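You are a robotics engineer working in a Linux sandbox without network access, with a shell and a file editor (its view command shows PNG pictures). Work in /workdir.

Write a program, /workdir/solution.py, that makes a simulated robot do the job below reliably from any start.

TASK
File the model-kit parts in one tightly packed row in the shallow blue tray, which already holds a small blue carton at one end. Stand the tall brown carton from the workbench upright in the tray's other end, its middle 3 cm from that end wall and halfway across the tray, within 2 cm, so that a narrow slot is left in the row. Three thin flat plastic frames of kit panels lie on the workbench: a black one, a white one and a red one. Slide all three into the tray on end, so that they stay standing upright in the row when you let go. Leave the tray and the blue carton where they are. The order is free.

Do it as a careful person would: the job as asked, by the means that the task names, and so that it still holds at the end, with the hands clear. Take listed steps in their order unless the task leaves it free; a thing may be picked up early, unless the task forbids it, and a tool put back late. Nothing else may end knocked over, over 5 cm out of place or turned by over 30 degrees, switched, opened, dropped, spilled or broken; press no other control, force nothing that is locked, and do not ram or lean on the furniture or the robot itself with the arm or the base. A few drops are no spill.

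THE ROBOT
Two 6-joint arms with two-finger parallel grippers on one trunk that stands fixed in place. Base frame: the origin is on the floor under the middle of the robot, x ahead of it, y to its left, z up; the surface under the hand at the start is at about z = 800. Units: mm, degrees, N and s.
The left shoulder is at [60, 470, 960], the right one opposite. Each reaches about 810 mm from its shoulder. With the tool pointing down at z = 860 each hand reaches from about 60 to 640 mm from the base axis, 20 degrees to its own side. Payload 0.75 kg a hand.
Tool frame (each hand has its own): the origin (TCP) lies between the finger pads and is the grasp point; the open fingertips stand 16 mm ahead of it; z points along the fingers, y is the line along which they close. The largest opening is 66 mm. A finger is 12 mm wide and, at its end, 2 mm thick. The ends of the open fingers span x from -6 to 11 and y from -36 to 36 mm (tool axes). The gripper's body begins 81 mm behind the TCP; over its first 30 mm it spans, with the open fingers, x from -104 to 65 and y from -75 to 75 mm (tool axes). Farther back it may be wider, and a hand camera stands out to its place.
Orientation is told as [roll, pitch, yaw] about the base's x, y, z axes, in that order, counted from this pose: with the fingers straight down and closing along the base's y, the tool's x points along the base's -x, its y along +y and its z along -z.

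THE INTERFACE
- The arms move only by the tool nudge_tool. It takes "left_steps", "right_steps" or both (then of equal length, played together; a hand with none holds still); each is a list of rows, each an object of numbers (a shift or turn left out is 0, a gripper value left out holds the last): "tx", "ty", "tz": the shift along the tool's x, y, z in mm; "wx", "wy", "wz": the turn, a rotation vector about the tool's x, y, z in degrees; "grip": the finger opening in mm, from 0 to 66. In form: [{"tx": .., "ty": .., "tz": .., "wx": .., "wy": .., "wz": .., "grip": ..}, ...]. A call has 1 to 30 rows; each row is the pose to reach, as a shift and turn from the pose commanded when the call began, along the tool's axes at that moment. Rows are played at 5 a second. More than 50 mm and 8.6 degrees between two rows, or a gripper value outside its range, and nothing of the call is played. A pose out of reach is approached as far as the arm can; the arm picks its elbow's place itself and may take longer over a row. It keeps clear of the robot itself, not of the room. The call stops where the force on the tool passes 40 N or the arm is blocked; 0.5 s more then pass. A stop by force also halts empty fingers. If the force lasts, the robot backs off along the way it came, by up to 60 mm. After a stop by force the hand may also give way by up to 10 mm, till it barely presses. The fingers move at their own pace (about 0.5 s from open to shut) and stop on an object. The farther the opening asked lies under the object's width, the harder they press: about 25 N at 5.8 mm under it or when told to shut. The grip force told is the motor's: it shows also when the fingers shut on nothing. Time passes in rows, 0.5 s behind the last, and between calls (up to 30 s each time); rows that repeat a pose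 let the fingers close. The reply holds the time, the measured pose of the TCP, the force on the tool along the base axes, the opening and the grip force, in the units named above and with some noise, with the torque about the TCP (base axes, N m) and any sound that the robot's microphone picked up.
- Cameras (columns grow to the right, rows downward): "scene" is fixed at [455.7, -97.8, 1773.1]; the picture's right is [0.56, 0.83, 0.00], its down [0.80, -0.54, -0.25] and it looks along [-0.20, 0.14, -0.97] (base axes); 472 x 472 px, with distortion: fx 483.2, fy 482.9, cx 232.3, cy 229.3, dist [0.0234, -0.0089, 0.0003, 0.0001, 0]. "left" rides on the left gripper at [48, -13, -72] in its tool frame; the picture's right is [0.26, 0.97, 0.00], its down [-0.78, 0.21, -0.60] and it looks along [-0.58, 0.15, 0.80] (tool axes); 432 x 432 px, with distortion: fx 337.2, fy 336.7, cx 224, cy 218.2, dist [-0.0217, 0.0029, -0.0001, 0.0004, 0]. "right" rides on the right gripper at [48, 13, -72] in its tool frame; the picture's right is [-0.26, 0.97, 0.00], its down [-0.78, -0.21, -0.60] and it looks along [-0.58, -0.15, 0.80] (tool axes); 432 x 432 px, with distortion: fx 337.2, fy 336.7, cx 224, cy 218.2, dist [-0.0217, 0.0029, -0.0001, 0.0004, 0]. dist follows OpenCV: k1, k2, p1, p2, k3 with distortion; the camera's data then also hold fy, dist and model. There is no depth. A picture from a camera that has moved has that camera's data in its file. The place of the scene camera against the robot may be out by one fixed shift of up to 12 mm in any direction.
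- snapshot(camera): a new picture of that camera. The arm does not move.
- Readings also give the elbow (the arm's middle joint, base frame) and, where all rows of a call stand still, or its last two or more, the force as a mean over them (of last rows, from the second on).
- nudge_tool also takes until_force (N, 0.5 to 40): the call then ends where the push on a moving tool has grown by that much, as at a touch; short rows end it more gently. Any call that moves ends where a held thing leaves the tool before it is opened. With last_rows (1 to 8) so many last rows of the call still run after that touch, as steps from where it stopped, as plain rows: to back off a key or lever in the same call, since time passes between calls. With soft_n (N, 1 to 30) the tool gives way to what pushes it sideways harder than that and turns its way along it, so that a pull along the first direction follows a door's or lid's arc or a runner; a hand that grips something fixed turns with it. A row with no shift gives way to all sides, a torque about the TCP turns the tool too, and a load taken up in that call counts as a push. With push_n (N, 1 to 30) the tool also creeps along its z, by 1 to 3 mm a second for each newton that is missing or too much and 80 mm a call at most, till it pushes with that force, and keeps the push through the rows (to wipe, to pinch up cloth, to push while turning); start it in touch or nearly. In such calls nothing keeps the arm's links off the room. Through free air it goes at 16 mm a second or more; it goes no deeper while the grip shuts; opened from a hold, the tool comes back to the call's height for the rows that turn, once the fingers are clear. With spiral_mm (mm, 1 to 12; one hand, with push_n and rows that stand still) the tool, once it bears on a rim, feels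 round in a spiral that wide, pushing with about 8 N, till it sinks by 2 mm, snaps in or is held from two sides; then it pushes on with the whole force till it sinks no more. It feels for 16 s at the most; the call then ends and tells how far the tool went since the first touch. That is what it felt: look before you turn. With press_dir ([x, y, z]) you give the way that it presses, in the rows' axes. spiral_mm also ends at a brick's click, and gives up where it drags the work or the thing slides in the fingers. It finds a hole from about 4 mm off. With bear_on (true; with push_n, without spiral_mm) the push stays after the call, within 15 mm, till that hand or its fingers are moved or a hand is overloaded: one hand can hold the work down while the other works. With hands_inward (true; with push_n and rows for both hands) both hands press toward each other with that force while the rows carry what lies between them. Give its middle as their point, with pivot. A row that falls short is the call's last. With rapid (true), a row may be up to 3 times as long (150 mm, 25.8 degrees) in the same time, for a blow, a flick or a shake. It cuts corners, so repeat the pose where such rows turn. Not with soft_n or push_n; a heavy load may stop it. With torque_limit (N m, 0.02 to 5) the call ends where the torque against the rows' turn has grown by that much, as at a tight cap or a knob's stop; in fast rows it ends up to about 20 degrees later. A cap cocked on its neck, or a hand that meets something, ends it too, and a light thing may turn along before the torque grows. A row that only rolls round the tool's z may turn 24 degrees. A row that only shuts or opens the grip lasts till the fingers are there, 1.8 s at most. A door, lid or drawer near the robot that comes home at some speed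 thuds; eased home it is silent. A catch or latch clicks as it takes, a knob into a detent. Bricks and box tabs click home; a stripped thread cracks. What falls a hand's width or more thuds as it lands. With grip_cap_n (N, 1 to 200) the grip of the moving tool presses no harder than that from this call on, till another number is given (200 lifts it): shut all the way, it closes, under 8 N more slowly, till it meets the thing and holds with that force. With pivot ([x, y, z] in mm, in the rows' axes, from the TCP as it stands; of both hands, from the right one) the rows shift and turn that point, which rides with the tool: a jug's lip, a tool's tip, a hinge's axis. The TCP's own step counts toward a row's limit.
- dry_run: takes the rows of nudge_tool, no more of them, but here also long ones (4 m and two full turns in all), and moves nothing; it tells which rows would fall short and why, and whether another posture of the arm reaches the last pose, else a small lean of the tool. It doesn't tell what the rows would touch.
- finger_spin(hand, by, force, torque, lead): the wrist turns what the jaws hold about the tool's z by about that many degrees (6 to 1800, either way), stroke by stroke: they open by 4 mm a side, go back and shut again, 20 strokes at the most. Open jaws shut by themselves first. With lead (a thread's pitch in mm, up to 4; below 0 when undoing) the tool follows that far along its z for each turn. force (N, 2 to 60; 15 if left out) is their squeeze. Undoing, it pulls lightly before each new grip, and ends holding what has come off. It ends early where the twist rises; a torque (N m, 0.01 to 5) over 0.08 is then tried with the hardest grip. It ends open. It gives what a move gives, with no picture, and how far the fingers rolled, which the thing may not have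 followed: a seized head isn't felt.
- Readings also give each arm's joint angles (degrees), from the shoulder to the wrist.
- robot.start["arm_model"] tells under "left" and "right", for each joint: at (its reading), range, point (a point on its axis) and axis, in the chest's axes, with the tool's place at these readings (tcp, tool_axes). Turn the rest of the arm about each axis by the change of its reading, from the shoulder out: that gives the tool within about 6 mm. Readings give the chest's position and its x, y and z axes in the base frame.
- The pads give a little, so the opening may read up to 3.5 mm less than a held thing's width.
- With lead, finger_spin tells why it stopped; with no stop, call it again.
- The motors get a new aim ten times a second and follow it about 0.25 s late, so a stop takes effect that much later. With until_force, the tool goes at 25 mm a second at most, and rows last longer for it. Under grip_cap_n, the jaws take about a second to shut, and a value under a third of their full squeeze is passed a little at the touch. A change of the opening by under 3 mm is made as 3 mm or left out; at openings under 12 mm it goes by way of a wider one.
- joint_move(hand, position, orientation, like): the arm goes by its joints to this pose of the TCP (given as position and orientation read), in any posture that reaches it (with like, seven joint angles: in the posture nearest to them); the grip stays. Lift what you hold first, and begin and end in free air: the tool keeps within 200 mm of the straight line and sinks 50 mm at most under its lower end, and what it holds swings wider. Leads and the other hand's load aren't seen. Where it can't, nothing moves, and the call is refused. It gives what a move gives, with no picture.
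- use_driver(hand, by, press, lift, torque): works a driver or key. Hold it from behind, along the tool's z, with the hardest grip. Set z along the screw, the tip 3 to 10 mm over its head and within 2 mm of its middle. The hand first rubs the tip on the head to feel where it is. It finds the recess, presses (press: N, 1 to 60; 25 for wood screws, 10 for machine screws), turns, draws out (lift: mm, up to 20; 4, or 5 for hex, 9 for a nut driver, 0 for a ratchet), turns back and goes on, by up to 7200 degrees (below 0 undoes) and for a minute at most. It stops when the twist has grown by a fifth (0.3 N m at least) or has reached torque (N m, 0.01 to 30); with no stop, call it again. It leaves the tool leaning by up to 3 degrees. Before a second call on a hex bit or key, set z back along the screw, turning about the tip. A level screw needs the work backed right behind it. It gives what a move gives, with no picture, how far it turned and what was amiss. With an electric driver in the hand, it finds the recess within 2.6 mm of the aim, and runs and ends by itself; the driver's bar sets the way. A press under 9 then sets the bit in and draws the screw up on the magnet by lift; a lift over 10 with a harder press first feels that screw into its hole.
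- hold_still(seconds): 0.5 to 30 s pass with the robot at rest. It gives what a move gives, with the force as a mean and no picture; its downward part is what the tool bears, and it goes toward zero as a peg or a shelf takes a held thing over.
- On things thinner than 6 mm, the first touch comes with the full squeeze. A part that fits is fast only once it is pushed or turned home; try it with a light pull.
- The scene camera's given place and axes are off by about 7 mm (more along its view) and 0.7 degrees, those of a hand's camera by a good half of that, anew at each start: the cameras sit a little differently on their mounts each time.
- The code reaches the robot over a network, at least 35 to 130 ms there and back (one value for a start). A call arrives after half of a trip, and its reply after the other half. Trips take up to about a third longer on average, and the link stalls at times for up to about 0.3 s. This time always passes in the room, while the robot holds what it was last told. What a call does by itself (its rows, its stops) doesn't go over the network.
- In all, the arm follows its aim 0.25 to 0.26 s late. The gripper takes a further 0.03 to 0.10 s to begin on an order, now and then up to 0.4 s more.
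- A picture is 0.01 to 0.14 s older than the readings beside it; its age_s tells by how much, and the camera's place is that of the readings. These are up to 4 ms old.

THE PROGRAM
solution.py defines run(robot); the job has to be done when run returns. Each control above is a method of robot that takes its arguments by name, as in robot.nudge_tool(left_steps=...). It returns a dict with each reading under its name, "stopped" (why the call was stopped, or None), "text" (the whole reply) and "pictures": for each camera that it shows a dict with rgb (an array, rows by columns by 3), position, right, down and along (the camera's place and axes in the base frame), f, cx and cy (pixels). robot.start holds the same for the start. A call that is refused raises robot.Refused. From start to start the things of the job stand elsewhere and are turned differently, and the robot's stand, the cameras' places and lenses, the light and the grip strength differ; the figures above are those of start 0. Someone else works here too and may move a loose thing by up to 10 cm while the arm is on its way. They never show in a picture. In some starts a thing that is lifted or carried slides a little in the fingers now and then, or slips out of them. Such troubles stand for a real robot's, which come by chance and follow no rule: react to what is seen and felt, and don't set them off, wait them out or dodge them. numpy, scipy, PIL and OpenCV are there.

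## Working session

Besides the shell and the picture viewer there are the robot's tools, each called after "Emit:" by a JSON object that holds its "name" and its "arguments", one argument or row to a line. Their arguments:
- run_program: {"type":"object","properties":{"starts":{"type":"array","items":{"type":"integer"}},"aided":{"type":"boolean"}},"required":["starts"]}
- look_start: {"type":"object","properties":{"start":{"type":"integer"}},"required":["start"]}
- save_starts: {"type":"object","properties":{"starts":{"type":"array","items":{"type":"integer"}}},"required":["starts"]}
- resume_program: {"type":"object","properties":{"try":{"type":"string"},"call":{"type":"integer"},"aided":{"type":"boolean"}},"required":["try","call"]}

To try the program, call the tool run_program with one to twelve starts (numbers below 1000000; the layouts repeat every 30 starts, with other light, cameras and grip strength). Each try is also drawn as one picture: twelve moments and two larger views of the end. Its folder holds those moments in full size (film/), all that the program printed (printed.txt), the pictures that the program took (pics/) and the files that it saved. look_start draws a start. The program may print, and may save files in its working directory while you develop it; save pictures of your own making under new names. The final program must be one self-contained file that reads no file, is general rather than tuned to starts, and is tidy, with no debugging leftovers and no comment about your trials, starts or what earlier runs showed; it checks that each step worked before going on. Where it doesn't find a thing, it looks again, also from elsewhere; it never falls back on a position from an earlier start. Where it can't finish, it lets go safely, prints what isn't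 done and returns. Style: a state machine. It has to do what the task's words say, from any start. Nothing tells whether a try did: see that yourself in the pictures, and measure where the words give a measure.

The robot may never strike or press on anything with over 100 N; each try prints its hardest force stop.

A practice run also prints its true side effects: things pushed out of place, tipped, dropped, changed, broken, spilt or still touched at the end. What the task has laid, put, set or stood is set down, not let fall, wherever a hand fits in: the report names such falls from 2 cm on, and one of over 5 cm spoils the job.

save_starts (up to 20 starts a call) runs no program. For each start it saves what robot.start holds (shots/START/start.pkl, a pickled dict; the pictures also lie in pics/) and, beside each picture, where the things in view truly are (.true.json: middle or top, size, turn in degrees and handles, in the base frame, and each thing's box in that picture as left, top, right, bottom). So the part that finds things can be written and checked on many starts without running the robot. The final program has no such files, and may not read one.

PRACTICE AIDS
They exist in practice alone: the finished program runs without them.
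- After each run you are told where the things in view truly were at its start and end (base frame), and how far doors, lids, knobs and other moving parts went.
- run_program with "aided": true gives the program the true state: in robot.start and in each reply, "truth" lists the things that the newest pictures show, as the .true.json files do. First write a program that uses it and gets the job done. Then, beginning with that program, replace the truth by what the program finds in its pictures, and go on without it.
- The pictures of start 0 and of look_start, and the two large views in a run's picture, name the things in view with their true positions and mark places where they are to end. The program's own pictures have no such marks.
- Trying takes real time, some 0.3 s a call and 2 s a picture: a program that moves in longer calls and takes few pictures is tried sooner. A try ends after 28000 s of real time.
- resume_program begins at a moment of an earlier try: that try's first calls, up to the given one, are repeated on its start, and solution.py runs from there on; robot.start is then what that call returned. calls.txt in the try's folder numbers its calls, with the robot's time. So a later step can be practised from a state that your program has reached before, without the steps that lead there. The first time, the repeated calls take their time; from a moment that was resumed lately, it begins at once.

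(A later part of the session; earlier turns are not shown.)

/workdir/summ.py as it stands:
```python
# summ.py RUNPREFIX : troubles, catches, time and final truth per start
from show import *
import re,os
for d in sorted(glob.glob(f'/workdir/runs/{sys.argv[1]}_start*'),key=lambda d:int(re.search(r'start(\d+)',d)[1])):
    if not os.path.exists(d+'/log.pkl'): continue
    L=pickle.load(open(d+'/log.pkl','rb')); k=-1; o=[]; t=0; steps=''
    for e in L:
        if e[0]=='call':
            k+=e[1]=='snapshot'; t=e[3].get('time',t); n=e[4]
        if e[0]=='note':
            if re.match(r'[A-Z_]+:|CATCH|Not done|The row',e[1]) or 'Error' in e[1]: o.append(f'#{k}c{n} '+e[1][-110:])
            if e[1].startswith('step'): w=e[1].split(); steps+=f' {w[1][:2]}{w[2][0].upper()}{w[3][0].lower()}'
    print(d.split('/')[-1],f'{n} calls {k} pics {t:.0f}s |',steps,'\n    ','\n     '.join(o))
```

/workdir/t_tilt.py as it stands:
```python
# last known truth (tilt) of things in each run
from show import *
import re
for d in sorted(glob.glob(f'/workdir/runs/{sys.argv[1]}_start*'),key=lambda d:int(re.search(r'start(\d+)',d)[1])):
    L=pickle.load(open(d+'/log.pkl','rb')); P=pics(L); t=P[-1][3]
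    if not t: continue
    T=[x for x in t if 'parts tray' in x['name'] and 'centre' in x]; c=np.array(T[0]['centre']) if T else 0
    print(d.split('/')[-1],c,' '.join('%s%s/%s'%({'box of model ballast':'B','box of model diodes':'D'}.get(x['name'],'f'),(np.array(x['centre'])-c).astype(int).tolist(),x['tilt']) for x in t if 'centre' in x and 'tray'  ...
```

Emit:
{"name": "run_program", "arguments": {
  "starts": [60,61,62,63,64,65,66,67,68,69,70,71],
  "aided": true
}}

```text
start 60: the program ran to its end; ended at 491 s after 356 calls; force stops 0; side effects: none; picture: runs/021_start60/film.png
truly, at the start (base frame, mm): box of model ballast middle [413.0, 262.0, 845.0], turned 0.0 degrees; sprue of kit panels middle [405.0, -192.0, 801.0], turned 55.0 degrees; helping-hands stand middle [650.0, 86.0, 851.0], turned -92.0 degrees; sprue of kit panels middle [274.0, 143.0, 801.0], turned -66.0 degrees; sprue of kit panels middle [328.0, 344.0, 801.0], turned -77.0 degrees; box of model diodes middle [400.0, -30.0, 839.0], turned -90.0 degrees; parts tray middle [400.0, 0.0, 812.0], turned -90.0 degrees; small craft mat middle [554.0, -72.0, 803.0], turned -90.0 degrees; magnifier middle [569.0, 84.0, 856.0], turned to -0.2 degrees (shut -5.0, open 95.0); yellow strip lead middle [665.0, -101.0, 881.0]; magnifier wing nut middle [626.0, 80.0, 886.0], turned to 0.0 degrees (shut -180.0, open 90.0); clip arm middle [664.0, 26.0, 921.0], turned to -0.0 degrees (shut -60.0, open 60.0); blue strip lead middle [654.0, -38.0, 846.0]; wired light strip middle [676.0, 18.0, 947.0], turned -97.0 degrees; crocodile clip middle [674.0, 23.0, 927.0], turned to -0.1 degrees (shut 0.0, open 26.0); pliers handle middle [644.0, -164.0, 828.0], turned to 34.0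 degrees (shut 0.0, open 50.0)
truly, at the end (base frame, mm): box of model ballast middle [401.0, 36.0, 849.0], turned 0.0 degrees; sprue of kit panels middle [403.0, 9.0, 849.0], turned 180.0 degrees; helping-hands stand middle [650.0, 86.0, 851.0], turned -92.0 degrees; sprue of kit panels middle [402.0, 6.0, 849.0], turned 180.0 degrees; sprue of kit panels middle [405.0, 3.0, 849.0], turned 180.0 degrees; model wall panel middle [410.0, -700.0, 801.0], turned -90.0 degrees; sponge middle [290.0, -780.0, 816.0]; model entrance steps middle [530.0, 510.0, 806.0], turned -86.0 degrees; wire spool middle [609.0, -679.0, 815.0], turned 60.0 degrees; model platform panel middle [410.0, -860.0, 801.0], turned -90.0 degrees; art brush middle [500.0, -820.0, 805.0], turned -92.0 degrees; green circuit board middle [625.0, 452.0, 801.0], turned -98.0 degrees; notched model roof middle [570.0, 350.0, 810.0], turned -84.0 degrees; art brush middle [530.0, -820.0, 805.0], turned -87.0 degrees
truly, parts that move: magnifier turns from -5 (shut) to 95 (open) degrees: -0.2 at the start, -0.2 to -0.2 on the way, -0.2 at the end; magnifier wing nut turns from -180 (shut) to 90 (open) degrees: 0 at the start, 0 to 0 on the way, 0 at the end; clip arm turns from -60 (shut) to 60 (open) degrees: -0 at the start, -0 to -0 on the way, -0 at the end; crocodile clip turns from 0 (shut) to 26 (open) degrees: -0.1 at the start, -0.1 to -0.1 on the way, -0.1 at the end; pliers handle turns from 0 (shut) to 50 (open) degrees: 34 at the start, 34 to 34 on the way, 34 at the end; spare clamp pin turns from -50 (shut) to 50 (open) degrees: -0 at the start, -0 to -0 on the way, -0 at the end; spare-clamp wing nut turns from -180 (shut) to 90 (open) degrees: -0 at the start, -0 to -0 on the way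, -0 at the end; stand cross bar turns from -60 (shut) to 60 (open) degrees: -0 at the start, -0 to -0 on the way, -0 at the end
The row is complete.

start 61: the program ran to its end; ended at 622 s after 445 calls; force stops 0; side effects: none; picture: runs/021_start61/film.png
truly, at the start (base frame, mm): box of model ballast middle [528.0, 209.0, 845.0], turned 0.0 degrees; sprue of kit panels middle [320.0, -224.0, 801.0], turned 13.0 degrees; helping-hands stand middle [700.0, 86.0, 851.0], turned -91.0 degrees; sprue of kit panels middle [359.0, 147.0, 801.0], turned 8.0 degrees; sprue of kit panels middle [354.0, 378.0, 801.0], turned 172.0 degrees; box of model diodes middle [450.0, -30.0, 839.0], turned -90.0 degrees; parts tray middle [450.0, 0.0, 812.0], turned -90.0 degrees; small craft mat middle [604.0, -72.0, 803.0], turned -90.0 degrees; magnifier middle [619.0, 85.0, 856.0], turned to -0.2 degrees (shut -5.0, open 95.0); yellow strip lead middle [715.0, -101.0, 881.0]; clip wing nut middle [697.0, 37.0, 895.0], turned to 0.0 degrees (shut -180.0, open 90.0); magnifier wing nut middle [675.0, 81.0, 886.0], turned to 0.0 degrees (shut -180.0, open 90.0); clip arm middle [714.0, 26.0, 921.0], turned to -0.0 degrees (shut -60.0, open 60.0); wired light strip middle [726.0, 18.0, 947.0], turned -97.0 degrees; crocodile clip middle [724.0, 24.0, 927.0], turned to -0.1 degrees (shut 0.0, open 26.0); blue strip lead middle [704.0, -38.0, 846.0]
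truly, at the end (base frame, mm): box of model ballast middle [451.0, 38.0, 849.0], turned 0.0 degrees; parts tray top [451.0, 1.0, 804.0], turned -90.0 degrees; sprue of kit panels middle [452.0, 12.0, 849.0], turned 180.0 degrees; helping-hands stand middle [700.0, 86.0, 851.0], turned -91.0 degrees; sprue of kit panels middle [453.0, 9.0, 849.0], turned 0.0 degrees; sprue of kit panels middle [452.0, 4.0, 849.0], turned -1.0 degrees; model wall panel middle [460.0, -700.0, 801.0], turned -90.0 degrees; sponge middle [340.0, -780.0, 816.0]; model entrance steps middle [580.0, 510.0, 806.0], turned -86.0 degrees; model platform panel middle [460.0, -860.0, 801.0], turned -90.0 degrees
truly, parts that move: magnifier turns from -5 (shut) to 95 (open) degrees: -0.2 at the start, -0.2 to -0.2 on the way, -0.2 at the end; clip wing nut turns from -180 (shut) to 90 (open) degrees: 0 at the start, 0 to 0 on the way, 0 at the end; magnifier wing nut turns from -180 (shut) to 90 (open) degrees: 0 at the start, 0 to 0 on the way, 0 at the end; clip arm turns from -60 (shut) to 60 (open) degrees: -0 at the start, -0 to -0 on the way, -0 at the end; crocodile clip turns from 0 (shut) to 26 (open) degrees: -0.1 at the start, -0.1 to -0.1 on the way, -0.1 at the end; spare clamp pin turns from -50 (shut) to 50 (open) degrees: -0 at the start, -0 to -0 on the way, -0 at the end; spare-clamp wing nut turns from -180 (shut) to 90 (open) degrees: -0 at the start, -0 to -0 on the way, -0 at the end; stand cross bar turns from -60 (shut) to 60 (open) degrees: -0 at the start, -0 to -0 on the way, -0 at the end
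GRASP: the black frame sits badly in the fingers
RECOVER: stopped in row 1 (right hand): the held thing left the tool
GRASP: stopped in row 5 (right hand): the held thing left the tool
The row is complete.

start 62: the program ran to its end; ended at 525 s after 390 calls; force stops 0; side effects: none; picture: runs/021_start62/film.png
truly, at the start (base frame, mm): box of model ballast middle [410.0, 165.0, 845.0], turned 0.0 degrees; parts tray top [400.0, -50.0, 804.0], turned -90.0 degrees; sprue of kit panels middle [264.0, -339.0, 801.0], turned 3.0 degrees; helping-hands stand middle [650.0, 36.0, 851.0], turned -92.0 degrees; sprue of kit panels middle [269.0, 29.0, 801.0], turned -40.0 degrees; sprue of kit panels middle [325.0, 339.0, 801.0], turned -39.0 degrees; box of model diodes middle [400.0, -80.0, 839.0], turned -90.0 degrees; parts tray middle [400.0, -50.0, 812.0], turned -90.0 degrees; small craft mat middle [554.0, -122.0, 803.0], turned -90.0 degrees; magnifier middle [569.0, 34.0, 856.0], turned to -0.2 degrees (shut -5.0, open 95.0); magnifier wing nut middle [625.0, 30.0, 886.0], turned to 0.0 degrees (shut -180.0, open 90.0); clip wing nut middle [647.0, -13.0, 895.0], turned to 0.0 degrees (shut -180.0, open 90.0); clip arm middle [664.0, -24.0, 921.0], turned to -0.0 degrees (shut -60.0, open 60.0); wired light strip middle [676.0, -32.0, 947.0], turned -97.0 degrees; crocodile clip middle [674.0, -27.0, 927.0], turned to -0.1 degrees (shut 0.0, open 26.0); yellow strip lead middle [664.0, -151.0, 881.0]
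truly, at the end (base frame, mm): box of model ballast middle [403.0, -14.0, 849.0], turned -1.0 degrees; sprue of kit panels middle [401.0, -40.0, 849.0], turned -1.0 degrees; helping-hands stand middle [650.0, 36.0, 851.0], turned -92.0 degrees; sprue of kit panels middle [401.0, -47.0, 849.0], turned 179.0 degrees; sprue of kit panels middle [400.0, -43.0, 849.0], turned 179.0 degrees; model wall panel middle [410.0, -750.0, 801.0], turned -90.0 degrees; model entrance steps middle [530.0, 460.0, 806.0], turned -86.0 degrees; sponge middle [290.0, -830.0, 816.0]; wire spool middle [608.0, -729.0, 815.0], turned 60.0 degrees
truly, parts that move: magnifier turns from -5 (shut) to 95 (open) degrees: -0.2 at the start, -0.2 to -0.2 on the way, -0.2 at the end; magnifier wing nut turns from -180 (shut) to 90 (open) degrees: 0 at the start, 0 to 0 on the way, 0 at the end; clip wing nut turns from -180 (shut) to 90 (open) degrees: 0 at the start, 0 to 0 on the way, 0 at the end; clip arm turns from -60 (shut) to 60 (open) degrees: -0 at the start, -0 to -0 on the way, -0 at the end; crocodile clip turns from 0 (shut) to 26 (open) degrees: -0.1 at the start, -0.1 to -0.1 on the way, -0.1 at the end; spare clamp pin turns from -50 (shut) to 50 (open) degrees: -0 at the start, -0 to -0 on the way, -0 at the end; spare-clamp wing nut turns from -180 (shut) to 90 (open) degrees: -0 at the start, -0 to -0 on the way, -0 at the end; stand cross bar turns from -60 (shut) to 60 (open) degrees: -0 at the start, -0 to -0 on the way, -0 at the end
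LAY_DOWN: stopped in row 1 (left hand): the held thing left the tool
The row is complete.

start 63: the program ran to its end; ended at 598 s after 446 calls; force stops 0; side effects: none; picture: runs/021_start63/film.png
truly, at the start (base frame, mm): box of model ballast middle [404.0, 156.0, 845.0], turned 0.0 degrees; parts tray top [400.0, -50.0, 804.0], turned -90.0 degrees; sprue of kit panels middle [284.0, -350.0, 801.0], turned -144.0 degrees; helping-hands stand middle [650.0, 36.0, 851.0], turned -92.0 degrees; sprue of kit panels middle [252.0, 132.0, 801.0], turned 69.0 degrees; sprue of kit panels middle [367.0, 264.0, 801.0], turned 59.0 degrees; box of model diodes middle [400.0, -80.0, 839.0], turned -90.0 degrees; parts tray middle [400.0, -50.0, 812.0], turned -90.0 degrees; small craft mat middle [554.0, -122.0, 803.0], turned -90.0 degrees; magnifier middle [569.0, 34.0, 856.0], turned to -0.2 degrees (shut -5.0, open 95.0); clip wing nut middle [647.0, -13.0, 895.0], turned to 0.0 degrees (shut -180.0, open 90.0); magnifier wing nut middle [625.0, 30.0, 886.0], turned to 0.0 degrees (shut -180.0, open 90.0); yellow strip lead middle [664.0, -151.0, 881.0]; clip arm middle [664.0, -24.0, 921.0], turned to -0.0 degrees (shut -60.0, open 60.0); blue strip lead middle [654.0, -88.0, 846.0]; wired light strip middle [676.0, -32.0, 947.0], turned -97.0 degrees
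truly, at the end (base frame, mm): box of model ballast middle [399.0, -15.0, 849.0], turned -1.0 degrees; sprue of kit panels middle [400.0, -42.0, 849.0], turned -1.0 degrees; helping-hands stand middle [650.0, 36.0, 851.0], turned -92.0 degrees; sprue of kit panels middle [408.0, -45.0, 849.0], turned 179.0 degrees; sprue of kit panels middle [404.0, -48.0, 849.0], turned -1.0 degrees; model wall panel middle [410.0, -750.0, 801.0], turned -90.0 degrees; model entrance steps middle [530.0, 460.0, 806.0], turned -86.0 degrees; sponge middle [290.0, -830.0, 816.0]; wire spool middle [608.0, -729.0, 815.0], turned 60.0 degrees
truly, parts that move: magnifier turns from -5 (shut) to 95 (open) degrees: -0.2 at the start, -0.2 to -0.2 on the way, -0.2 at the end; clip wing nut turns from -180 (shut) to 90 (open) degrees: 0 at the start, 0 to 0 on the way, 0 at the end; magnifier wing nut turns from -180 (shut) to 90 (open) degrees: 0 at the start, 0 to 0 on the way, 0 at the end; clip arm turns from -60 (shut) to 60 (open) degrees: -0 at the start, -0 to -0 on the way, -0 at the end; spare clamp pin turns from -50 (shut) to 50 (open) degrees: -0 at the start, -0 to -0 on the way, -0 at the end; spare-clamp wing nut turns from -180 (shut) to 90 (open) degrees: -0 at the start, -0 to -0 on the way, -0 at the end; stand cross bar turns from -60 (shut) to 60 (open) degrees: -0 at the start, -0 to -0 on the way, -0 at the end; bar wing nut turns from -180 (shut) to 90 (open) degrees: -0 at the start, -0 to -0 on the way, -0 at the end
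APPROACH: the left camera does not show the brown one where it was
LAY_DOWN: stopped in row 1 (left hand): the held thing left the tool
The row is complete.

start 64: the program ran to its end; ended at 649 s after 454 calls; force stops 0; side effects: none; picture: runs/021_start64/film.png
truly, at the start (base frame, mm): box of model ballast middle [420.0, 276.0, 845.0], turned 0.0 degrees; parts tray top [400.0, 0.0, 804.0], turned -90.0 degrees; sprue of kit panels middle [296.0, -27.0, 801.0], turned -173.0 degrees; helping-hands stand middle [650.0, 86.0, 851.0], turned -92.0 degrees; sprue of kit panels middle [282.0, 238.0, 801.0], turned 158.0 degrees; sprue of kit panels middle [294.0, 361.0, 801.0], turned 135.0 degrees; box of model diodes middle [400.0, -30.0, 839.0], turned -90.0 degrees; parts tray middle [400.0, 0.0, 812.0], turned -90.0 degrees; notched model roof middle [570.0, 350.0, 810.0], turned -84.0 degrees; magnifier middle [569.0, 84.0, 856.0], turned to -0.2 degrees (shut -5.0, open 95.0); model entrance steps middle [530.0, 510.0, 806.0], turned -86.0 degrees; small craft mat middle [554.0, -72.0, 803.0], turned -90.0 degrees; magnifier wing nut middle [626.0, 80.0, 886.0], turned to 0.0 degrees (shut -180.0, open 90.0); spare-clamp wing nut middle [639.0, 169.0, 863.0], turned to -0.0 degrees (shut -180.0, open 90.0); green circuit board middle [625.0, 452.0, 801.0], turned -98.0 degrees; clip wing nut middle [647.0, 37.0, 895.0], turned to 0.0 degrees (shut -180.0, open 90.0)
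truly, at the end (base frame, mm): box of model ballast middle [402.0, 38.0, 849.0], turned 0.0 degrees; sprue of kit panels middle [402.0, 11.0, 849.0], turned 180.0 degrees; helping-hands stand middle [650.0, 86.0, 851.0], turned -92.0 degrees; sprue of kit panels middle [401.0, 8.0, 849.0], turned 0.0 degrees; sprue of kit panels middle [402.0, 3.0, 849.0], turned -1.0 degrees; model wall panel middle [410.0, -700.0, 801.0], turned -90.0 degrees; sponge middle [290.0, -780.0, 816.0]; model entrance steps middle [530.0, 510.0, 806.0], turned -86.0 degrees; wire spool middle [530.0, 766.0, 815.0], turned 10.0 degrees; wire spool middle [609.0, -679.0, 815.0], turned 60.0 degrees; model platform panel middle [410.0, -860.0, 801.0], turned -90.0 degrees; cotton rag middle [353.0, 878.0, 801.0], its own corners [[246.0, 975.0, 801.0], [254.0, 777.0, 801.0], [453.0, 785.0, 801.0], [445.0, 982.0, 801.0]], 100% lying open; art brush middle [500.0, -820.0, 805.0], turned -92.0 degrees; soldering iron middle [702.0, 535.0, 842.0], turned -90.0 degrees; wire spool middle [542.0, 830.0, 815.0], turned -90.0 degrees; green circuit board middle [625.0, 452.0, 801.0], turned -98.0 degrees
truly, parts that move: magnifier turns from -5 (shut) to 95 (open) degrees: -0.2 at the start, -0.2 to -0.2 on the way, -0.2 at the end; magnifier wing nut turns from -180 (shut) to 90 (open) degrees: 0 at the start, 0 to 0 on the way, 0 at the end; spare-clamp wing nut turns from -180 (shut) to 90 (open) degrees: -0 at the start, -0 to -0 on the way, -0 at the end; clip wing nut turns from -180 (shut) to 90 (open) degrees: 0 at the start, 0 to 0 on the way, 0 at the end; clip arm turns from -60 (shut) to 60 (open) degrees: -0 at the start, -0 to -0 on the way, -0 at the end; pliers handle turns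 from 0 (shut) to 50 (open) degrees: 34 at the start, 34 to 34 on the way, 34 at the end; stand cross bar turns from -60 (shut) to 60 (open) degrees: -0 at the start, -0 to -0 on the way, -0 at the end; bar wing nut turns from -180 (shut) to 90 (open) degrees: -0 at the start, -0 to -0 on the way, -0 at the end
APPROACH: the left camera does not show the brown one where it was
GRASP: stopped in row 6 (left hand): the held thing left the tool
GRASP: stopped in row 5 (right hand): the held thing left the tool
The row is complete.

start 65: the program ran to its end; ended at 511 s after 381 calls; force stops 0; side effects: none; picture: runs/021_start65/film.png
truly, at the start (base frame, mm): box of model ballast middle [392.0, 229.0, 845.0], turned 0.0 degrees; parts tray top [400.0, -50.0, 804.0], turned -90.0 degrees; sprue of kit panels middle [315.0, -312.0, 801.0], turned -114.0 degrees; helping-hands stand middle [650.0, 36.0, 851.0], turned -91.0 degrees; sprue of kit panels middle [372.0, 112.0, 801.0], turned -145.0 degrees; sprue of kit panels middle [268.0, 193.0, 801.0], turned 113.0 degrees; box of model diodes middle [400.0, -80.0, 839.0], turned -90.0 degrees; parts tray middle [400.0, -50.0, 812.0], turned -90.0 degrees; small craft mat middle [554.0, -122.0, 803.0], turned -90.0 degrees; magnifier middle [569.0, 35.0, 856.0], turned to -0.2 degrees (shut -5.0, open 95.0); yellow strip lead middle [665.0, -151.0, 881.0]; clip wing nut middle [647.0, -13.0, 895.0], turned to 0.0 degrees (shut -180.0, open 90.0); clip arm middle [664.0, -24.0, 921.0], turned to -0.0 degrees (shut -60.0, open 60.0); wired light strip middle [676.0, -32.0, 947.0], turned -97.0 degrees; magnifier wing nut middle [625.0, 31.0, 886.0], turned to 0.0 degrees (shut -180.0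, open 90.0); crocodile clip middle [674.0, -26.0, 927.0], turned to -0.1 degrees (shut 0.0, open 26.0)
truly, at the end (base frame, mm): box of model ballast middle [403.0, -12.0, 849.0], turned 0.0 degrees; sprue of kit panels middle [402.0, -39.0, 849.0], turned 180.0 degrees; helping-hands stand middle [650.0, 36.0, 851.0], turned -91.0 degrees; sprue of kit panels middle [403.0, -47.0, 849.0], turned 180.0 degrees; sprue of kit panels middle [402.0, -43.0, 849.0], turned 0.0 degrees; model wall panel middle [410.0, -750.0, 801.0], turned -90.0 degrees; model entrance steps middle [530.0, 460.0, 806.0], turned -86.0 degrees; sponge middle [290.0, -830.0, 816.0]; wire spool middle [609.0, -729.0, 815.0], turned 60.0 degrees
truly, parts that move: magnifier turns from -5 (shut) to 95 (open) degrees: -0.2 at the start, -0.2 to -0.2 on the way, -0.2 at the end; clip wing nut turns from -180 (shut) to 90 (open) degrees: 0 at the start, 0 to 0 on the way, 0 at the end; clip arm turns from -60 (shut) to 60 (open) degrees: -0 at the start, -0 to -0 on the way, -0 at the end; magnifier wing nut turns from -180 (shut) to 90 (open) degrees: 0 at the start, 0 to 0 on the way, 0 at the end; crocodile clip turns from 0 (shut) to 26 (open) degrees: -0.1 at the start, -0.1 to -0.1 on the way, -0.1 at the end; spare-clamp wing nut turns from -180 (shut) to 90 (open) degrees: -0 at the start, -0 to -0 on the way, -0 at the end; spare clamp pin turns from -50 (shut) to 50 (open) degrees: -0 at the start, -0 to -0 on the way, -0 at the end; stand cross bar turns from -60 (shut) to 60 (open) degrees: -0 at the start, -0 to -0 on the way, -0 at the end
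APPROACH: the left camera does not show the white one where it was
The row is complete.

start 66: the program ran to its end; ended at 560 s after 395 calls; force stops 0; side effects: none; picture: runs/021_start66/film.png
truly, at the start (base frame, mm): box of model ballast middle [448.0, 107.0, 845.0], turned 0.0 degrees; sprue of kit panels middle [237.0, -154.0, 801.0], turned -167.0 degrees; helping-hands stand middle [650.0, 36.0, 851.0], turned -91.0 degrees; sprue of kit panels middle [264.0, 125.0, 801.0], turned 128.0 degrees; sprue of kit panels middle [277.0, 272.0, 801.0], turned 82.0 degrees; box of model diodes middle [400.0, -80.0, 839.0], turned -90.0 degrees; parts tray middle [400.0, -50.0, 812.0], turned -90.0 degrees; magnifier middle [569.0, 35.0, 856.0], turned to -0.2 degrees (shut -5.0, open 95.0); small craft mat middle [554.0, -122.0, 803.0], turned -90.0 degrees; magnifier wing nut middle [625.0, 31.0, 886.0], turned to 0.0 degrees (shut -180.0, open 90.0); clip wing nut middle [647.0, -13.0, 895.0], turned to 0.0 degrees (shut -180.0, open 90.0); clip arm middle [664.0, -24.0, 921.0], turned to -0.0 degrees (shut -60.0, open 60.0); wired light strip middle [676.0, -32.0, 947.0], turned -97.0 degrees; crocodile clip middle [674.0, -26.0, 927.0], turned to -0.1 degrees (shut 0.0, open 26.0); blue strip lead middle [654.0, -88.0, 846.0]; stand cross bar middle [650.0, 47.0, 876.0], turned to -0.0 degrees (shut -60.0, open 60.0)
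truly, at the end (base frame, mm): box of model ballast middle [401.0, -13.0, 849.0], turned 0.0 degrees; sprue of kit panels middle [402.0, -40.0, 849.0], turned 0.0 degrees; helping-hands stand middle [650.0, 36.0, 851.0], turned -91.0 degrees; sprue of kit panels middle [402.0, -45.0, 849.0], turned -1.0 degrees; sprue of kit panels middle [402.0, -49.0, 849.0], turned 0.0 degrees; model wall panel middle [410.0, -750.0, 801.0], turned -90.0 degrees; model entrance steps middle [530.0, 460.0, 806.0], turned -86.0 degrees; sponge middle [290.0, -830.0, 816.0]; wire spool middle [609.0, -729.0, 815.0], turned 60.0 degrees
truly, parts that move: magnifier turns from -5 (shut) to 95 (open) degrees: -0.2 at the start, -0.2 to -0.2 on the way, -0.2 at the end; magnifier wing nut turns from -180 (shut) to 90 (open) degrees: 0 at the start, 0 to 0 on the way, 0 at the end; clip wing nut turns from -180 (shut) to 90 (open) degrees: 0 at the start, 0 to 0 on the way, 0 at the end; clip arm turns from -60 (shut) to 60 (open) degrees: -0 at the start, -0 to -0 on the way, -0 at the end; crocodile clip turns from 0 (shut) to 26 (open) degrees: -0.1 at the start, -0.1 to -0.1 on the way, -0.1 at the end; stand cross bar turns from -60 (shut) to 60 (open) degrees: -0 at the start, -0 to -0 on the way, -0 at the end; pliers handle turns from 0 (shut) to 50 (open) degrees: 34 at the start, 34 to 34 on the way, 34 at the end; spare clamp pin turns from -50 (shut) to 50 (open) degrees: -0 at the start, -0 to -0 on the way, -0 at the end
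APPROACH: the right camera does not show the black one where it was
The row is complete.

start 67: the program ran to its end; ended at 443 s after 325 calls; force stops 0; side effects: none; picture: runs/021_start67/film.png
truly, at the start (base frame, mm): box of model ballast middle [416.0, 204.0, 845.0], turned 0.0 degrees; parts tray top [500.0, -50.0, 804.0], turned -90.0 degrees; sprue of kit panels middle [445.0, -188.0, 801.0], turned -121.0 degrees; helping-hands stand middle [750.0, 36.0, 851.0], turned -91.0 degrees; sprue of kit panels middle [397.0, 7.0, 801.0], turned 6.0 degrees; sprue of kit panels middle [334.0, 144.0, 801.0], turned -5.0 degrees; box of model diodes middle [500.0, -80.0, 839.0], turned -90.0 degrees; parts tray middle [500.0, -50.0, 812.0], turned -90.0 degrees; small craft mat middle [654.0, -122.0, 803.0], turned -90.0 degrees; magnifier middle [669.0, 35.0, 856.0], turned to -0.2 degrees (shut -5.0, open 95.0); notched model roof middle [670.0, 300.0, 810.0], turned -84.0 degrees; spare clamp pin middle [729.0, 119.0, 851.0], turned to -0.0 degrees (shut -50.0, open 50.0); spare-clamp wing nut middle [739.0, 119.0, 863.0], turned to -0.0 degrees (shut -180.0, open 90.0); magnifier wing nut middle [725.0, 31.0, 886.0], turned to 0.0 degrees (shut -180.0, open 90.0); clip wing nut middle [747.0, -13.0, 895.0], turned to 0.0 degrees (shut -180.0, open 90.0); model entrance steps middle [630.0, 460.0, 806.0], turned -86.0 degrees
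truly, at the end (base frame, mm): box of model ballast middle [502.0, -12.0, 849.0], turned -1.0 degrees; sprue of kit panels middle [504.0, -42.0, 849.0], turned -1.0 degrees; helping-hands stand middle [750.0, 36.0, 851.0], turned -91.0 degrees; sprue of kit panels middle [503.0, -45.0, 849.0], turned 179.0 degrees; sprue of kit panels middle [502.0, -39.0, 849.0], turned 179.0 degrees; sponge middle [390.0, -830.0, 816.0]; model wall panel middle [510.0, -750.0, 801.0], turned -90.0 degrees; model entrance steps middle [630.0, 460.0, 806.0], turned -86.0 degrees; wire spool middle [630.0, 717.0, 815.0], turned 10.0 degrees
truly, parts that move: magnifier turns from -5 (shut) to 95 (open) degrees: -0.2 at the start, -0.2 to -0.2 on the way, -0.2 at the end; spare clamp pin turns from -50 (shut) to 50 (open) degrees: -0 at the start, -0 to -0 on the way, -0 at the end; spare-clamp wing nut turns from -180 (shut) to 90 (open) degrees: -0 at the start, -0 to -0 on the way, -0 at the end; magnifier wing nut turns from -180 (shut) to 90 (open) degrees: 0 at the start, 0 to 0 on the way, 0 at the end; clip wing nut turns from -180 (shut) to 90 (open) degrees: 0 at the start, 0 to 0 on the way, 0 at the end; clip arm turns from -60 (shut) to 60 (open) degrees: -0 at the start, -0 to -0 on the way, -0 at the end; stand cross bar turns from -60 (shut) to 60 (open) degrees: -0 at the start, -0 to -0 on the way, -0 at the end; bar wing nut turns from -180 (shut) to 90 (open) degrees: -0 at the start, -0 to -0 on the way, -0 at the end
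APPROACH: the left camera does not show the white one where it was
The row is complete.

start 68: the program ran to its end; ended at 535 s after 389 calls; force stops 0; side effects: none; picture: runs/021_start68/film.png
truly, at the start (base frame, mm): box of model ballast middle [420.0, 159.0, 845.0], turned 0.0 degrees; parts tray top [400.0, -50.0, 804.0], turned -90.0 degrees; sprue of kit panels middle [407.0, -262.0, 801.0], turned 144.0 degrees; helping-hands stand middle [650.0, 36.0, 851.0], turned -91.0 degrees; sprue of kit panels middle [256.0, 149.0, 801.0], turned 42.0 degrees; sprue of kit panels middle [355.0, 237.0, 801.0], turned -21.0 degrees; box of model diodes middle [400.0, -80.0, 839.0], turned -90.0 degrees; parts tray middle [400.0, -50.0, 812.0], turned -90.0 degrees; magnifier middle [569.0, 35.0, 856.0], turned to -0.2 degrees (shut -5.0, open 95.0); small craft mat middle [554.0, -122.0, 803.0], turned -90.0 degrees; magnifier wing nut middle [625.0, 31.0, 886.0], turned to 0.0 degrees (shut -180.0, open 90.0); clip wing nut middle [647.0, -13.0, 895.0], turned to 0.0 degrees (shut -180.0, open 90.0); clip arm middle [664.0, -24.0, 921.0], turned to -0.0 degrees (shut -60.0, open 60.0); wired light strip middle [676.0, -32.0, 947.0], turned -97.0 degrees; crocodile clip middle [674.0, -26.0, 927.0], turned to -0.1 degrees (shut 0.0, open 26.0); spare clamp pin middle [629.0, 119.0, 851.0], turned to -0.0 degrees (shut -50.0, open 50.0)
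truly, at the end (base frame, mm): box of model ballast middle [402.0, -13.0, 849.0], turned 0.0 degrees; sprue of kit panels middle [401.0, -40.0, 849.0], turned 0.0 degrees; helping-hands stand middle [650.0, 36.0, 851.0], turned -91.0 degrees; sprue of kit panels middle [402.0, -43.0, 849.0], turned 0.0 degrees; sprue of kit panels middle [400.0, -47.0, 849.0], turned 180.0 degrees; model wall panel middle [410.0, -750.0, 801.0], turned -90.0 degrees; model entrance steps middle [530.0, 460.0, 806.0], turned -86.0 degrees; sponge middle [290.0, -830.0, 816.0]; wire spool middle [609.0, -729.0, 815.0], turned 60.0 degrees
truly, parts that move: magnifier turns from -5 (shut) to 95 (open) degrees: -0.2 at the start, -0.2 to -0.2 on the way, -0.2 at the end; magnifier wing nut turns from -180 (shut) to 90 (open) degrees: 0 at the start, 0 to 0 on the way, 0 at the end; clip wing nut turns from -180 (shut) to 90 (open) degrees: 0 at the start, 0 to 0 on the way, 0 at the end; clip arm turns from -60 (shut) to 60 (open) degrees: -0 at the start, -0 to -0 on the way, -0 at the end; crocodile clip turns from 0 (shut) to 26 (open) degrees: -0.1 at the start, -0.1 to -0.1 on the way, -0.1 at the end; spare clamp pin turns from -50 (shut) to 50 (open) degrees: -0 at the start, -0 to -0 on the way, -0 at the end; spare-clamp wing nut turns from -180 (shut) to 90 (open) degrees: -0 at the start, -0 to -0 on the way, -0 at the end; stand cross bar turns from -60 (shut) to 60 (open) degrees: -0 at the start, -0 to -0 on the way, -0 at the end
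APPROACH: the left camera does not show the brown one where it was
The row is complete.

start 69: the program ran to its end; ended at 510 s after 371 calls; force stops 0; side effects: none; picture: runs/021_start69/film.png
truly, at the start (base frame, mm): box of model ballast middle [459.0, 51.0, 845.0], turned 0.0 degrees; parts tray top [450.0, -100.0, 804.0], turned -90.0 degrees; sprue of kit panels middle [443.0, -300.0, 801.0], turned -132.0 degrees; helping-hands stand middle [700.0, -14.0, 851.0], turned -91.0 degrees; sprue of kit panels middle [357.0, 48.0, 801.0], turned 15.0 degrees; sprue of kit panels middle [400.0, 194.0, 801.0], turned 143.0 degrees; cotton rag middle [403.0, 778.0, 801.0], its own corners [[296.0, 875.0, 801.0], [304.0, 677.0, 801.0], [503.0, 685.0, 801.0], [495.0, 882.0, 801.0]], 100% lying open; box of model diodes middle [450.0, -130.0, 839.0], turned -90.0 degrees; wire spool middle [592.0, 730.0, 815.0], turned -90.0 degrees; parts tray middle [450.0, -100.0, 812.0], turned -90.0 degrees; wire spool middle [621.0, 801.0, 815.0], turned -40.0 degrees; soldering iron cord middle [701.0, 631.0, 805.0]; magnifier middle [619.0, -15.0, 856.0], turned to -0.2 degrees (shut -5.0, open 95.0); small craft mat middle [604.0, -172.0, 803.0], turned -90.0 degrees; magnifier wing nut middle [675.0, -19.0, 886.0], turned to 0.0 degrees (shut -180.0, open 90.0); clip wing nut middle [697.0, -63.0, 895.0], turned to 0.0 degrees (shut -180.0, open 90.0)
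truly, at the end (base frame, mm): box of model ballast middle [454.0, -62.0, 849.0], turned 0.0 degrees; sprue of kit panels middle [455.0, -89.0, 849.0], turned 0.0 degrees; helping-hands stand middle [700.0, -14.0, 851.0], turned -91.0 degrees; sprue of kit panels middle [456.0, -92.0, 849.0], turned 0.0 degrees; sprue of kit panels middle [456.0, -95.0, 849.0], turned 0.0 degrees; model wall panel middle [460.0, -800.0, 801.0], turned -90.0 degrees; sponge middle [340.0, -880.0, 816.0]; model entrance steps middle [580.0, 410.0, 806.0], turned -86.0 degrees
truly, parts that move: magnifier turns from -5 (shut) to 95 (open) degrees: -0.2 at the start, -0.2 to -0.2 on the way, -0.2 at the end; magnifier wing nut turns from -180 (shut) to 90 (open) degrees: 0 at the start, 0 to 0 on the way, 0 at the end; clip wing nut turns from -180 (shut) to 90 (open) degrees: 0 at the start, 0 to 0 on the way, 0 at the end; clip arm turns from -60 (shut) to 60 (open) degrees: -0 at the start, -0 to -0 on the way, -0 at the end; crocodile clip turns from 0 (shut) to 26 (open) degrees: -0.1 at the start, -0.1 to -0.1 on the way, -0.1 at the end; spare clamp pin turns from -50 (shut) to 50 (open) degrees: -0 at the start, -0 to -0 on the way, -0 at the end; stand cross bar turns from -60 (shut) to 60 (open) degrees: -0 at the start, -0 to -0 on the way, -0 at the end; bar wing nut turns from -180 (shut) to 90 (open) degrees: -0 at the start, -0 to -0 on the way, -0 at the end
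The row is complete.

start 70: the program ran to its end; ended at 530 s after 381 calls; force stops 0; side effects: none; picture: runs/021_start70/film.png
truly, at the start (base frame, mm): box of model ballast middle [311.0, 230.0, 845.0], turned 0.0 degrees; parts tray top [400.0, -50.0, 804.0], turned -90.0 degrees; sprue of kit panels middle [289.0, -190.0, 801.0], turned 41.0 degrees; helping-hands stand middle [650.0, 36.0, 851.0], turned -92.0 degrees; sprue of kit panels middle [263.0, 94.0, 801.0], turned 121.0 degrees; sprue of kit panels middle [300.0, 327.0, 801.0], turned -105.0 degrees; box of model diodes middle [400.0, -80.0, 839.0], turned -90.0 degrees; parts tray middle [400.0, -50.0, 812.0], turned -90.0 degrees; magnifier middle [569.0, 34.0, 856.0], turned to -0.2 degrees (shut -5.0, open 95.0); small craft mat middle [554.0, -122.0, 803.0], turned -90.0 degrees; magnifier wing nut middle [625.0, 30.0, 886.0], turned to 0.0 degrees (shut -180.0, open 90.0); clip wing nut middle [647.0, -13.0, 895.0], turned to 0.0 degrees (shut -180.0, open 90.0); clip arm middle [664.0, -24.0, 921.0], turned to -0.0 degrees (shut -60.0, open 60.0); wired light strip middle [676.0, -32.0, 947.0], turned -97.0 degrees; crocodile clip middle [674.0, -27.0, 927.0], turned to -0.1 degrees (shut 0.0, open 26.0); stand cross bar middle [650.0, 47.0, 876.0], turned to -0.0 degrees (shut -60.0, open 60.0)
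truly, at the end (base frame, mm): box of model ballast middle [403.0, -13.0, 849.0], turned 0.0 degrees; sprue of kit panels middle [402.0, -40.0, 849.0], turned 180.0 degrees; helping-hands stand middle [650.0, 36.0, 851.0], turned -92.0 degrees; sprue of kit panels middle [402.0, -43.0, 849.0], turned 0.0 degrees; sprue of kit panels middle [403.0, -46.0, 849.0], turned 180.0 degrees; model wall panel middle [410.0, -750.0, 801.0], turned -90.0 degrees; model entrance steps middle [530.0, 460.0, 806.0], turned -86.0 degrees; sponge middle [290.0, -830.0, 816.0]; wire spool middle [608.0, -729.0, 815.0], turned 60.0 degrees; soldering iron middle [702.0, 485.0, 842.0], turned -90.0 degrees
truly, parts that move: magnifier turns from -5 (shut) to 95 (open) degrees: -0.2 at the start, -0.2 to -0.2 on the way, -0.2 at the end; magnifier wing nut turns from -180 (shut) to 90 (open) degrees: 0 at the start, 0 to 0 on the way, 0 at the end; clip wing nut turns from -180 (shut) to 90 (open) degrees: 0 at the start, 0 to 0 on the way, 0 at the end; clip arm turns from -60 (shut) to 60 (open) degrees: -0 at the start, -0 to -0 on the way, -0 at the end; crocodile clip turns from 0 (shut) to 26 (open) degrees: -0.1 at the start, -0.1 to -0.1 on the way, -0.1 at the end; stand cross bar turns from -60 (shut) to 60 (open) degrees: -0 at the start, -0 to -0 on the way, -0 at the end; pliers handle turns from 0 (shut) to 50 (open) degrees: 34 at the start, 34 to 34 on the way, 34 at the end; spare-clamp wing nut turns from -180 (shut) to 90 (open) degrees: -0 at the start, -0 to -0 on the way, -0 at the end
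GRASP: stopped in row 6 (left hand): the held thing left the tool
OFFER_FRAME: stopped in row 8 (right hand): the held thing left the tool
The row is complete.

start 71: the program ran to its end; ended at 458 s after 343 calls; force stops 0; side effects: none; picture: runs/021_start71/film.png
truly, at the start (base frame, mm): box of model ballast middle [372.0, 110.0, 845.0], turned 0.0 degrees; sprue of kit panels middle [317.0, -279.0, 801.0], turned 89.0 degrees; helping-hands stand middle [650.0, -14.0, 851.0], turned -91.0 degrees; sprue of kit panels middle [325.0, 21.0, 801.0], turned 88.0 degrees; sprue of kit panels middle [308.0, 219.0, 801.0], turned 6.0 degrees; box of model diodes middle [400.0, -130.0, 839.0], turned -90.0 degrees; parts tray middle [400.0, -100.0, 812.0], turned -90.0 degrees; magnifier middle [569.0, -15.0, 856.0], turned to -0.2 degrees (shut -5.0, open 95.0); small craft mat middle [554.0, -172.0, 803.0], turned -90.0 degrees; magnifier wing nut middle [625.0, -19.0, 886.0], turned to 0.0 degrees (shut -180.0, open 90.0); spare clamp pin middle [629.0, 69.0, 851.0], turned to -0.0 degrees (shut -50.0, open 50.0); clip wing nut middle [647.0, -63.0, 895.0], turned to 0.0 degrees (shut -180.0, open 90.0); notched model roof middle [570.0, 250.0, 810.0], turned -84.0 degrees; spare-clamp wing nut middle [639.0, 69.0, 863.0], turned to -0.0 degrees (shut -180.0, open 90.0); clip arm middle [664.0, -74.0, 921.0], turned to -0.0 degrees (shut -60.0, open 60.0); wired light strip middle [676.0, -82.0, 947.0], turned -97.0 degrees
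truly, at the end (base frame, mm): box of model ballast middle [404.0, -62.0, 849.0], turned 0.0 degrees; sprue of kit panels middle [405.0, -92.0, 849.0], turned 0.0 degrees; helping-hands stand middle [650.0, -14.0, 851.0], turned -91.0 degrees; sprue of kit panels middle [404.0, -89.0, 849.0], turned 0.0 degrees; sprue of kit panels middle [405.0, -96.0, 849.0], turned 180.0 degrees; wire spool middle [530.0, 667.0, 815.0], turned 10.0 degrees; model wall panel middle [410.0, -800.0, 801.0], turned -90.0 degrees; model entrance steps middle [530.0, 410.0, 806.0], turned -86.0 degrees; sponge middle [290.0, -880.0, 816.0]; soldering iron cord middle [651.0, 631.0, 805.0]
truly, parts that move: magnifier turns from -5 (shut) to 95 (open) degrees: -0.2 at the start, -0.2 to -0.2 on the way, -0.2 at the end; magnifier wing nut turns from -180 (shut) to 90 (open) degrees: 0 at the start, 0 to 0 on the way, 0 at the end; spare clamp pin turns from -50 (shut) to 50 (open) degrees: -0 at the start, -0 to -0 on the way, -0 at the end; clip wing nut turns from -180 (shut) to 90 (open) degrees: 0 at the start, 0 to 0 on the way, 0 at the end; spare-clamp wing nut turns from -180 (shut) to 90 (open) degrees: -0 at the start, -0 to -0 on the way, -0 at the end; clip arm turns from -60 (shut) to 60 (open) degrees: -0 at the start, -0 to -0 on the way, -0 at the end; crocodile clip turns from 0 (shut) to 26 (open) degrees: -0.1 at the start, -0.1 to -0.1 on the way, -0.1 at the end; stand cross bar turns from -60 (shut) to 60 (open) degrees: -0 at the start, -0 to -0 on the way, -0 at the end
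The row is complete.
```

```bash
cd /workdir && export OMP_NUM_THREADS=1; cp -r src keep/src021; python3 summ.py 021 | grep -v complete; python3 t_tilt.py 021; python3 show.py 021_start61 | grep -A2 -B1 "sits badly" | cut -c1-420
```

```text
021_start60 356 calls 67 pics 491s |  brLs blRo whRo reLl reRo 
     #61c312 CATCH [ 0.3  6.  64.2]
021_start61 445 calls 85 pics 622s |  brLs blRo blRo whLl whRo reLl reRo reRo 
     #20c93 GRASP: the black frame sits badly in the fingers
     #20c94 RECOVER: stopped in row 1 (right hand): the held thing left the tool
     #68c340 GRASP: stopped in row 5 (right hand): the held thing left the tool
021_start62 390 calls 77 pics 524s |  brLs blRo whLl reLl reRo whLl whRo 
     #34c166 LAY_DOWN: stopped in row 1 (left hand): the held thing left the tool
021_start63 446 calls 83 pics 598s |  brLs brLs blRo whLl whRo reLl reRo 
     #6c30 APPROACH: the left camera does not show the brown one where it was
     #40c204 LAY_DOWN: stopped in row 1 (left hand): the held thing left the tool
     #76c395 CATCH [ 0.4  3.6 66. ]
     #78c414 CATCH [ 0.5  4.2 39.8]
021_start64 454 calls 91 pics 649s |  blLl brLs brLs brLs blRo blRo whLl whRo reLl reRo 
     #12c59 APPROACH: the left camera does not show the brown one where it was
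     #17c83 GRASP: stopped in row 6 (left hand): the held thing left the tool
     #33c157 GRASP: stopped in row 5 (right hand): the held thing left the tool
021_start65 381 calls 74 pics 511s |  brLs blRo whLl reLl reRo whLl whRo 
     #31c154 APPROACH: the left camera does not show the white one where it was
021_start66 395 calls 76 pics 560s |  brLs blRo blRo whLl whRo reLl reRo 
     #16c74 APPROACH: the right camera does not show the black one where it was
     #69c343 CATCH [ 0.8  5.5 65.4]
     #71c364 CATCH [ 0.8  4.1 35. ]
021_start67 325 calls 63 pics 443s |  brLs reRo blRo whLl whRo 
     #46c235 APPROACH: the left camera does not show the white one where it was
021_start68 389 calls 74 pics 535s |  brLs brLs blRo whLl whRo reLl reRo 
     #5c26 APPROACH: the left camera does not show the brown one where it was
021_start69 371 calls 71 pics 510s |  brLs blRo whLl whRo reLl reRo 
021_start70 381 calls 76 pics 530s |  brLs brLs blRo blRo whRo reLl reRo 
     #7c34 GRASP: stopped in row 6 (left hand): the held thing left the tool
     #24c113 OFFER_FRAME: stopped in row 8 (right hand): the held thing left the tool
021_start71 343 calls 66 pics 458s |  brLs whRo blRo reLl reRo 
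021_start60 0 B[401,36,849]/0 f[403,9,849]/90 f[402,6,849]/90 f[405,3,849]/90
021_start61 0 B[451,38,849]/0 f[452,12,849]/90 f[453,9,849]/90 f[452,4,849]/88
021_start62 0 B[403,-14,849]/0 f[401,-40,849]/90 f[401,-47,849]/90 f[400,-43,849]/90
021_start63 0 B[399,-15,849]/0 f[400,-42,849]/90 f[408,-45,849]/90 f[404,-48,849]/90
021_start64 0 B[402,38,849]/0 f[402,11,849]/90 f[401,8,849]/90 f[402,3,849]/88
021_start65 0 B[403,-12,849]/0 f[402,-39,849]/90 f[403,-47,849]/90 f[402,-43,849]/90
021_start66 0 B[401,-13,849]/0 f[402,-40,849]/90 f[402,-45,849]/90 f[402,-49,849]/90
021_start67 0 B[502,-12,849]/0 f[504,-42,849]/90 f[503,-45,849]/90 f[502,-39,849]/90
021_start68 0 B[402,-13,849]/0 f[401,-40,849]/90 f[402,-43,849]/90 f[400,-47,849]/90
021_start69 0 B[454,-62,849]/0 f[455,-89,849]/90 f[456,-92,849]/90 f[456,-95,849]/90
021_start70 0 B[403,-13,849]/0 f[402,-40,849]/90 f[402,-43,849]/90 f[403,-46,849]/90
021_start71 0 B[404,-62,849]/0 f[405,-92,849]/90 f[404,-89,849]/90 f[405,-96,849]/90
#19 c87 <black 0.80 0.98> | [0.4 0.9 -0.5] | touch [-0.2 0.8 0.9 0. 0. 0.1] 0.91
#20 c93 <black 0.47 0.44> | hold [0.6 -0.9 -6.7 -0. 7.7 0.8] | GRASP: the black frame sits badly in the fingers | RECOVER STOP 94 stopped in row 1 (right hand): the held thing left the tool; the commanded pose is now the measured one | RECOVER: stopped in row 1 (right hand): the held thing left the tool | RECOVER | SURVEY
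#21 c100 | white [362 149 98] 0.90 0.95 | red [358 379 82] 0.91 0.93 | black [323 -221 103] 0.97 0.86 | PLAN | step black right OFFER_FRAME 0.97 30 None | APPROACH
#22 c104 <black 0.94 0.93> | [1.4 0.2 0. ]
```

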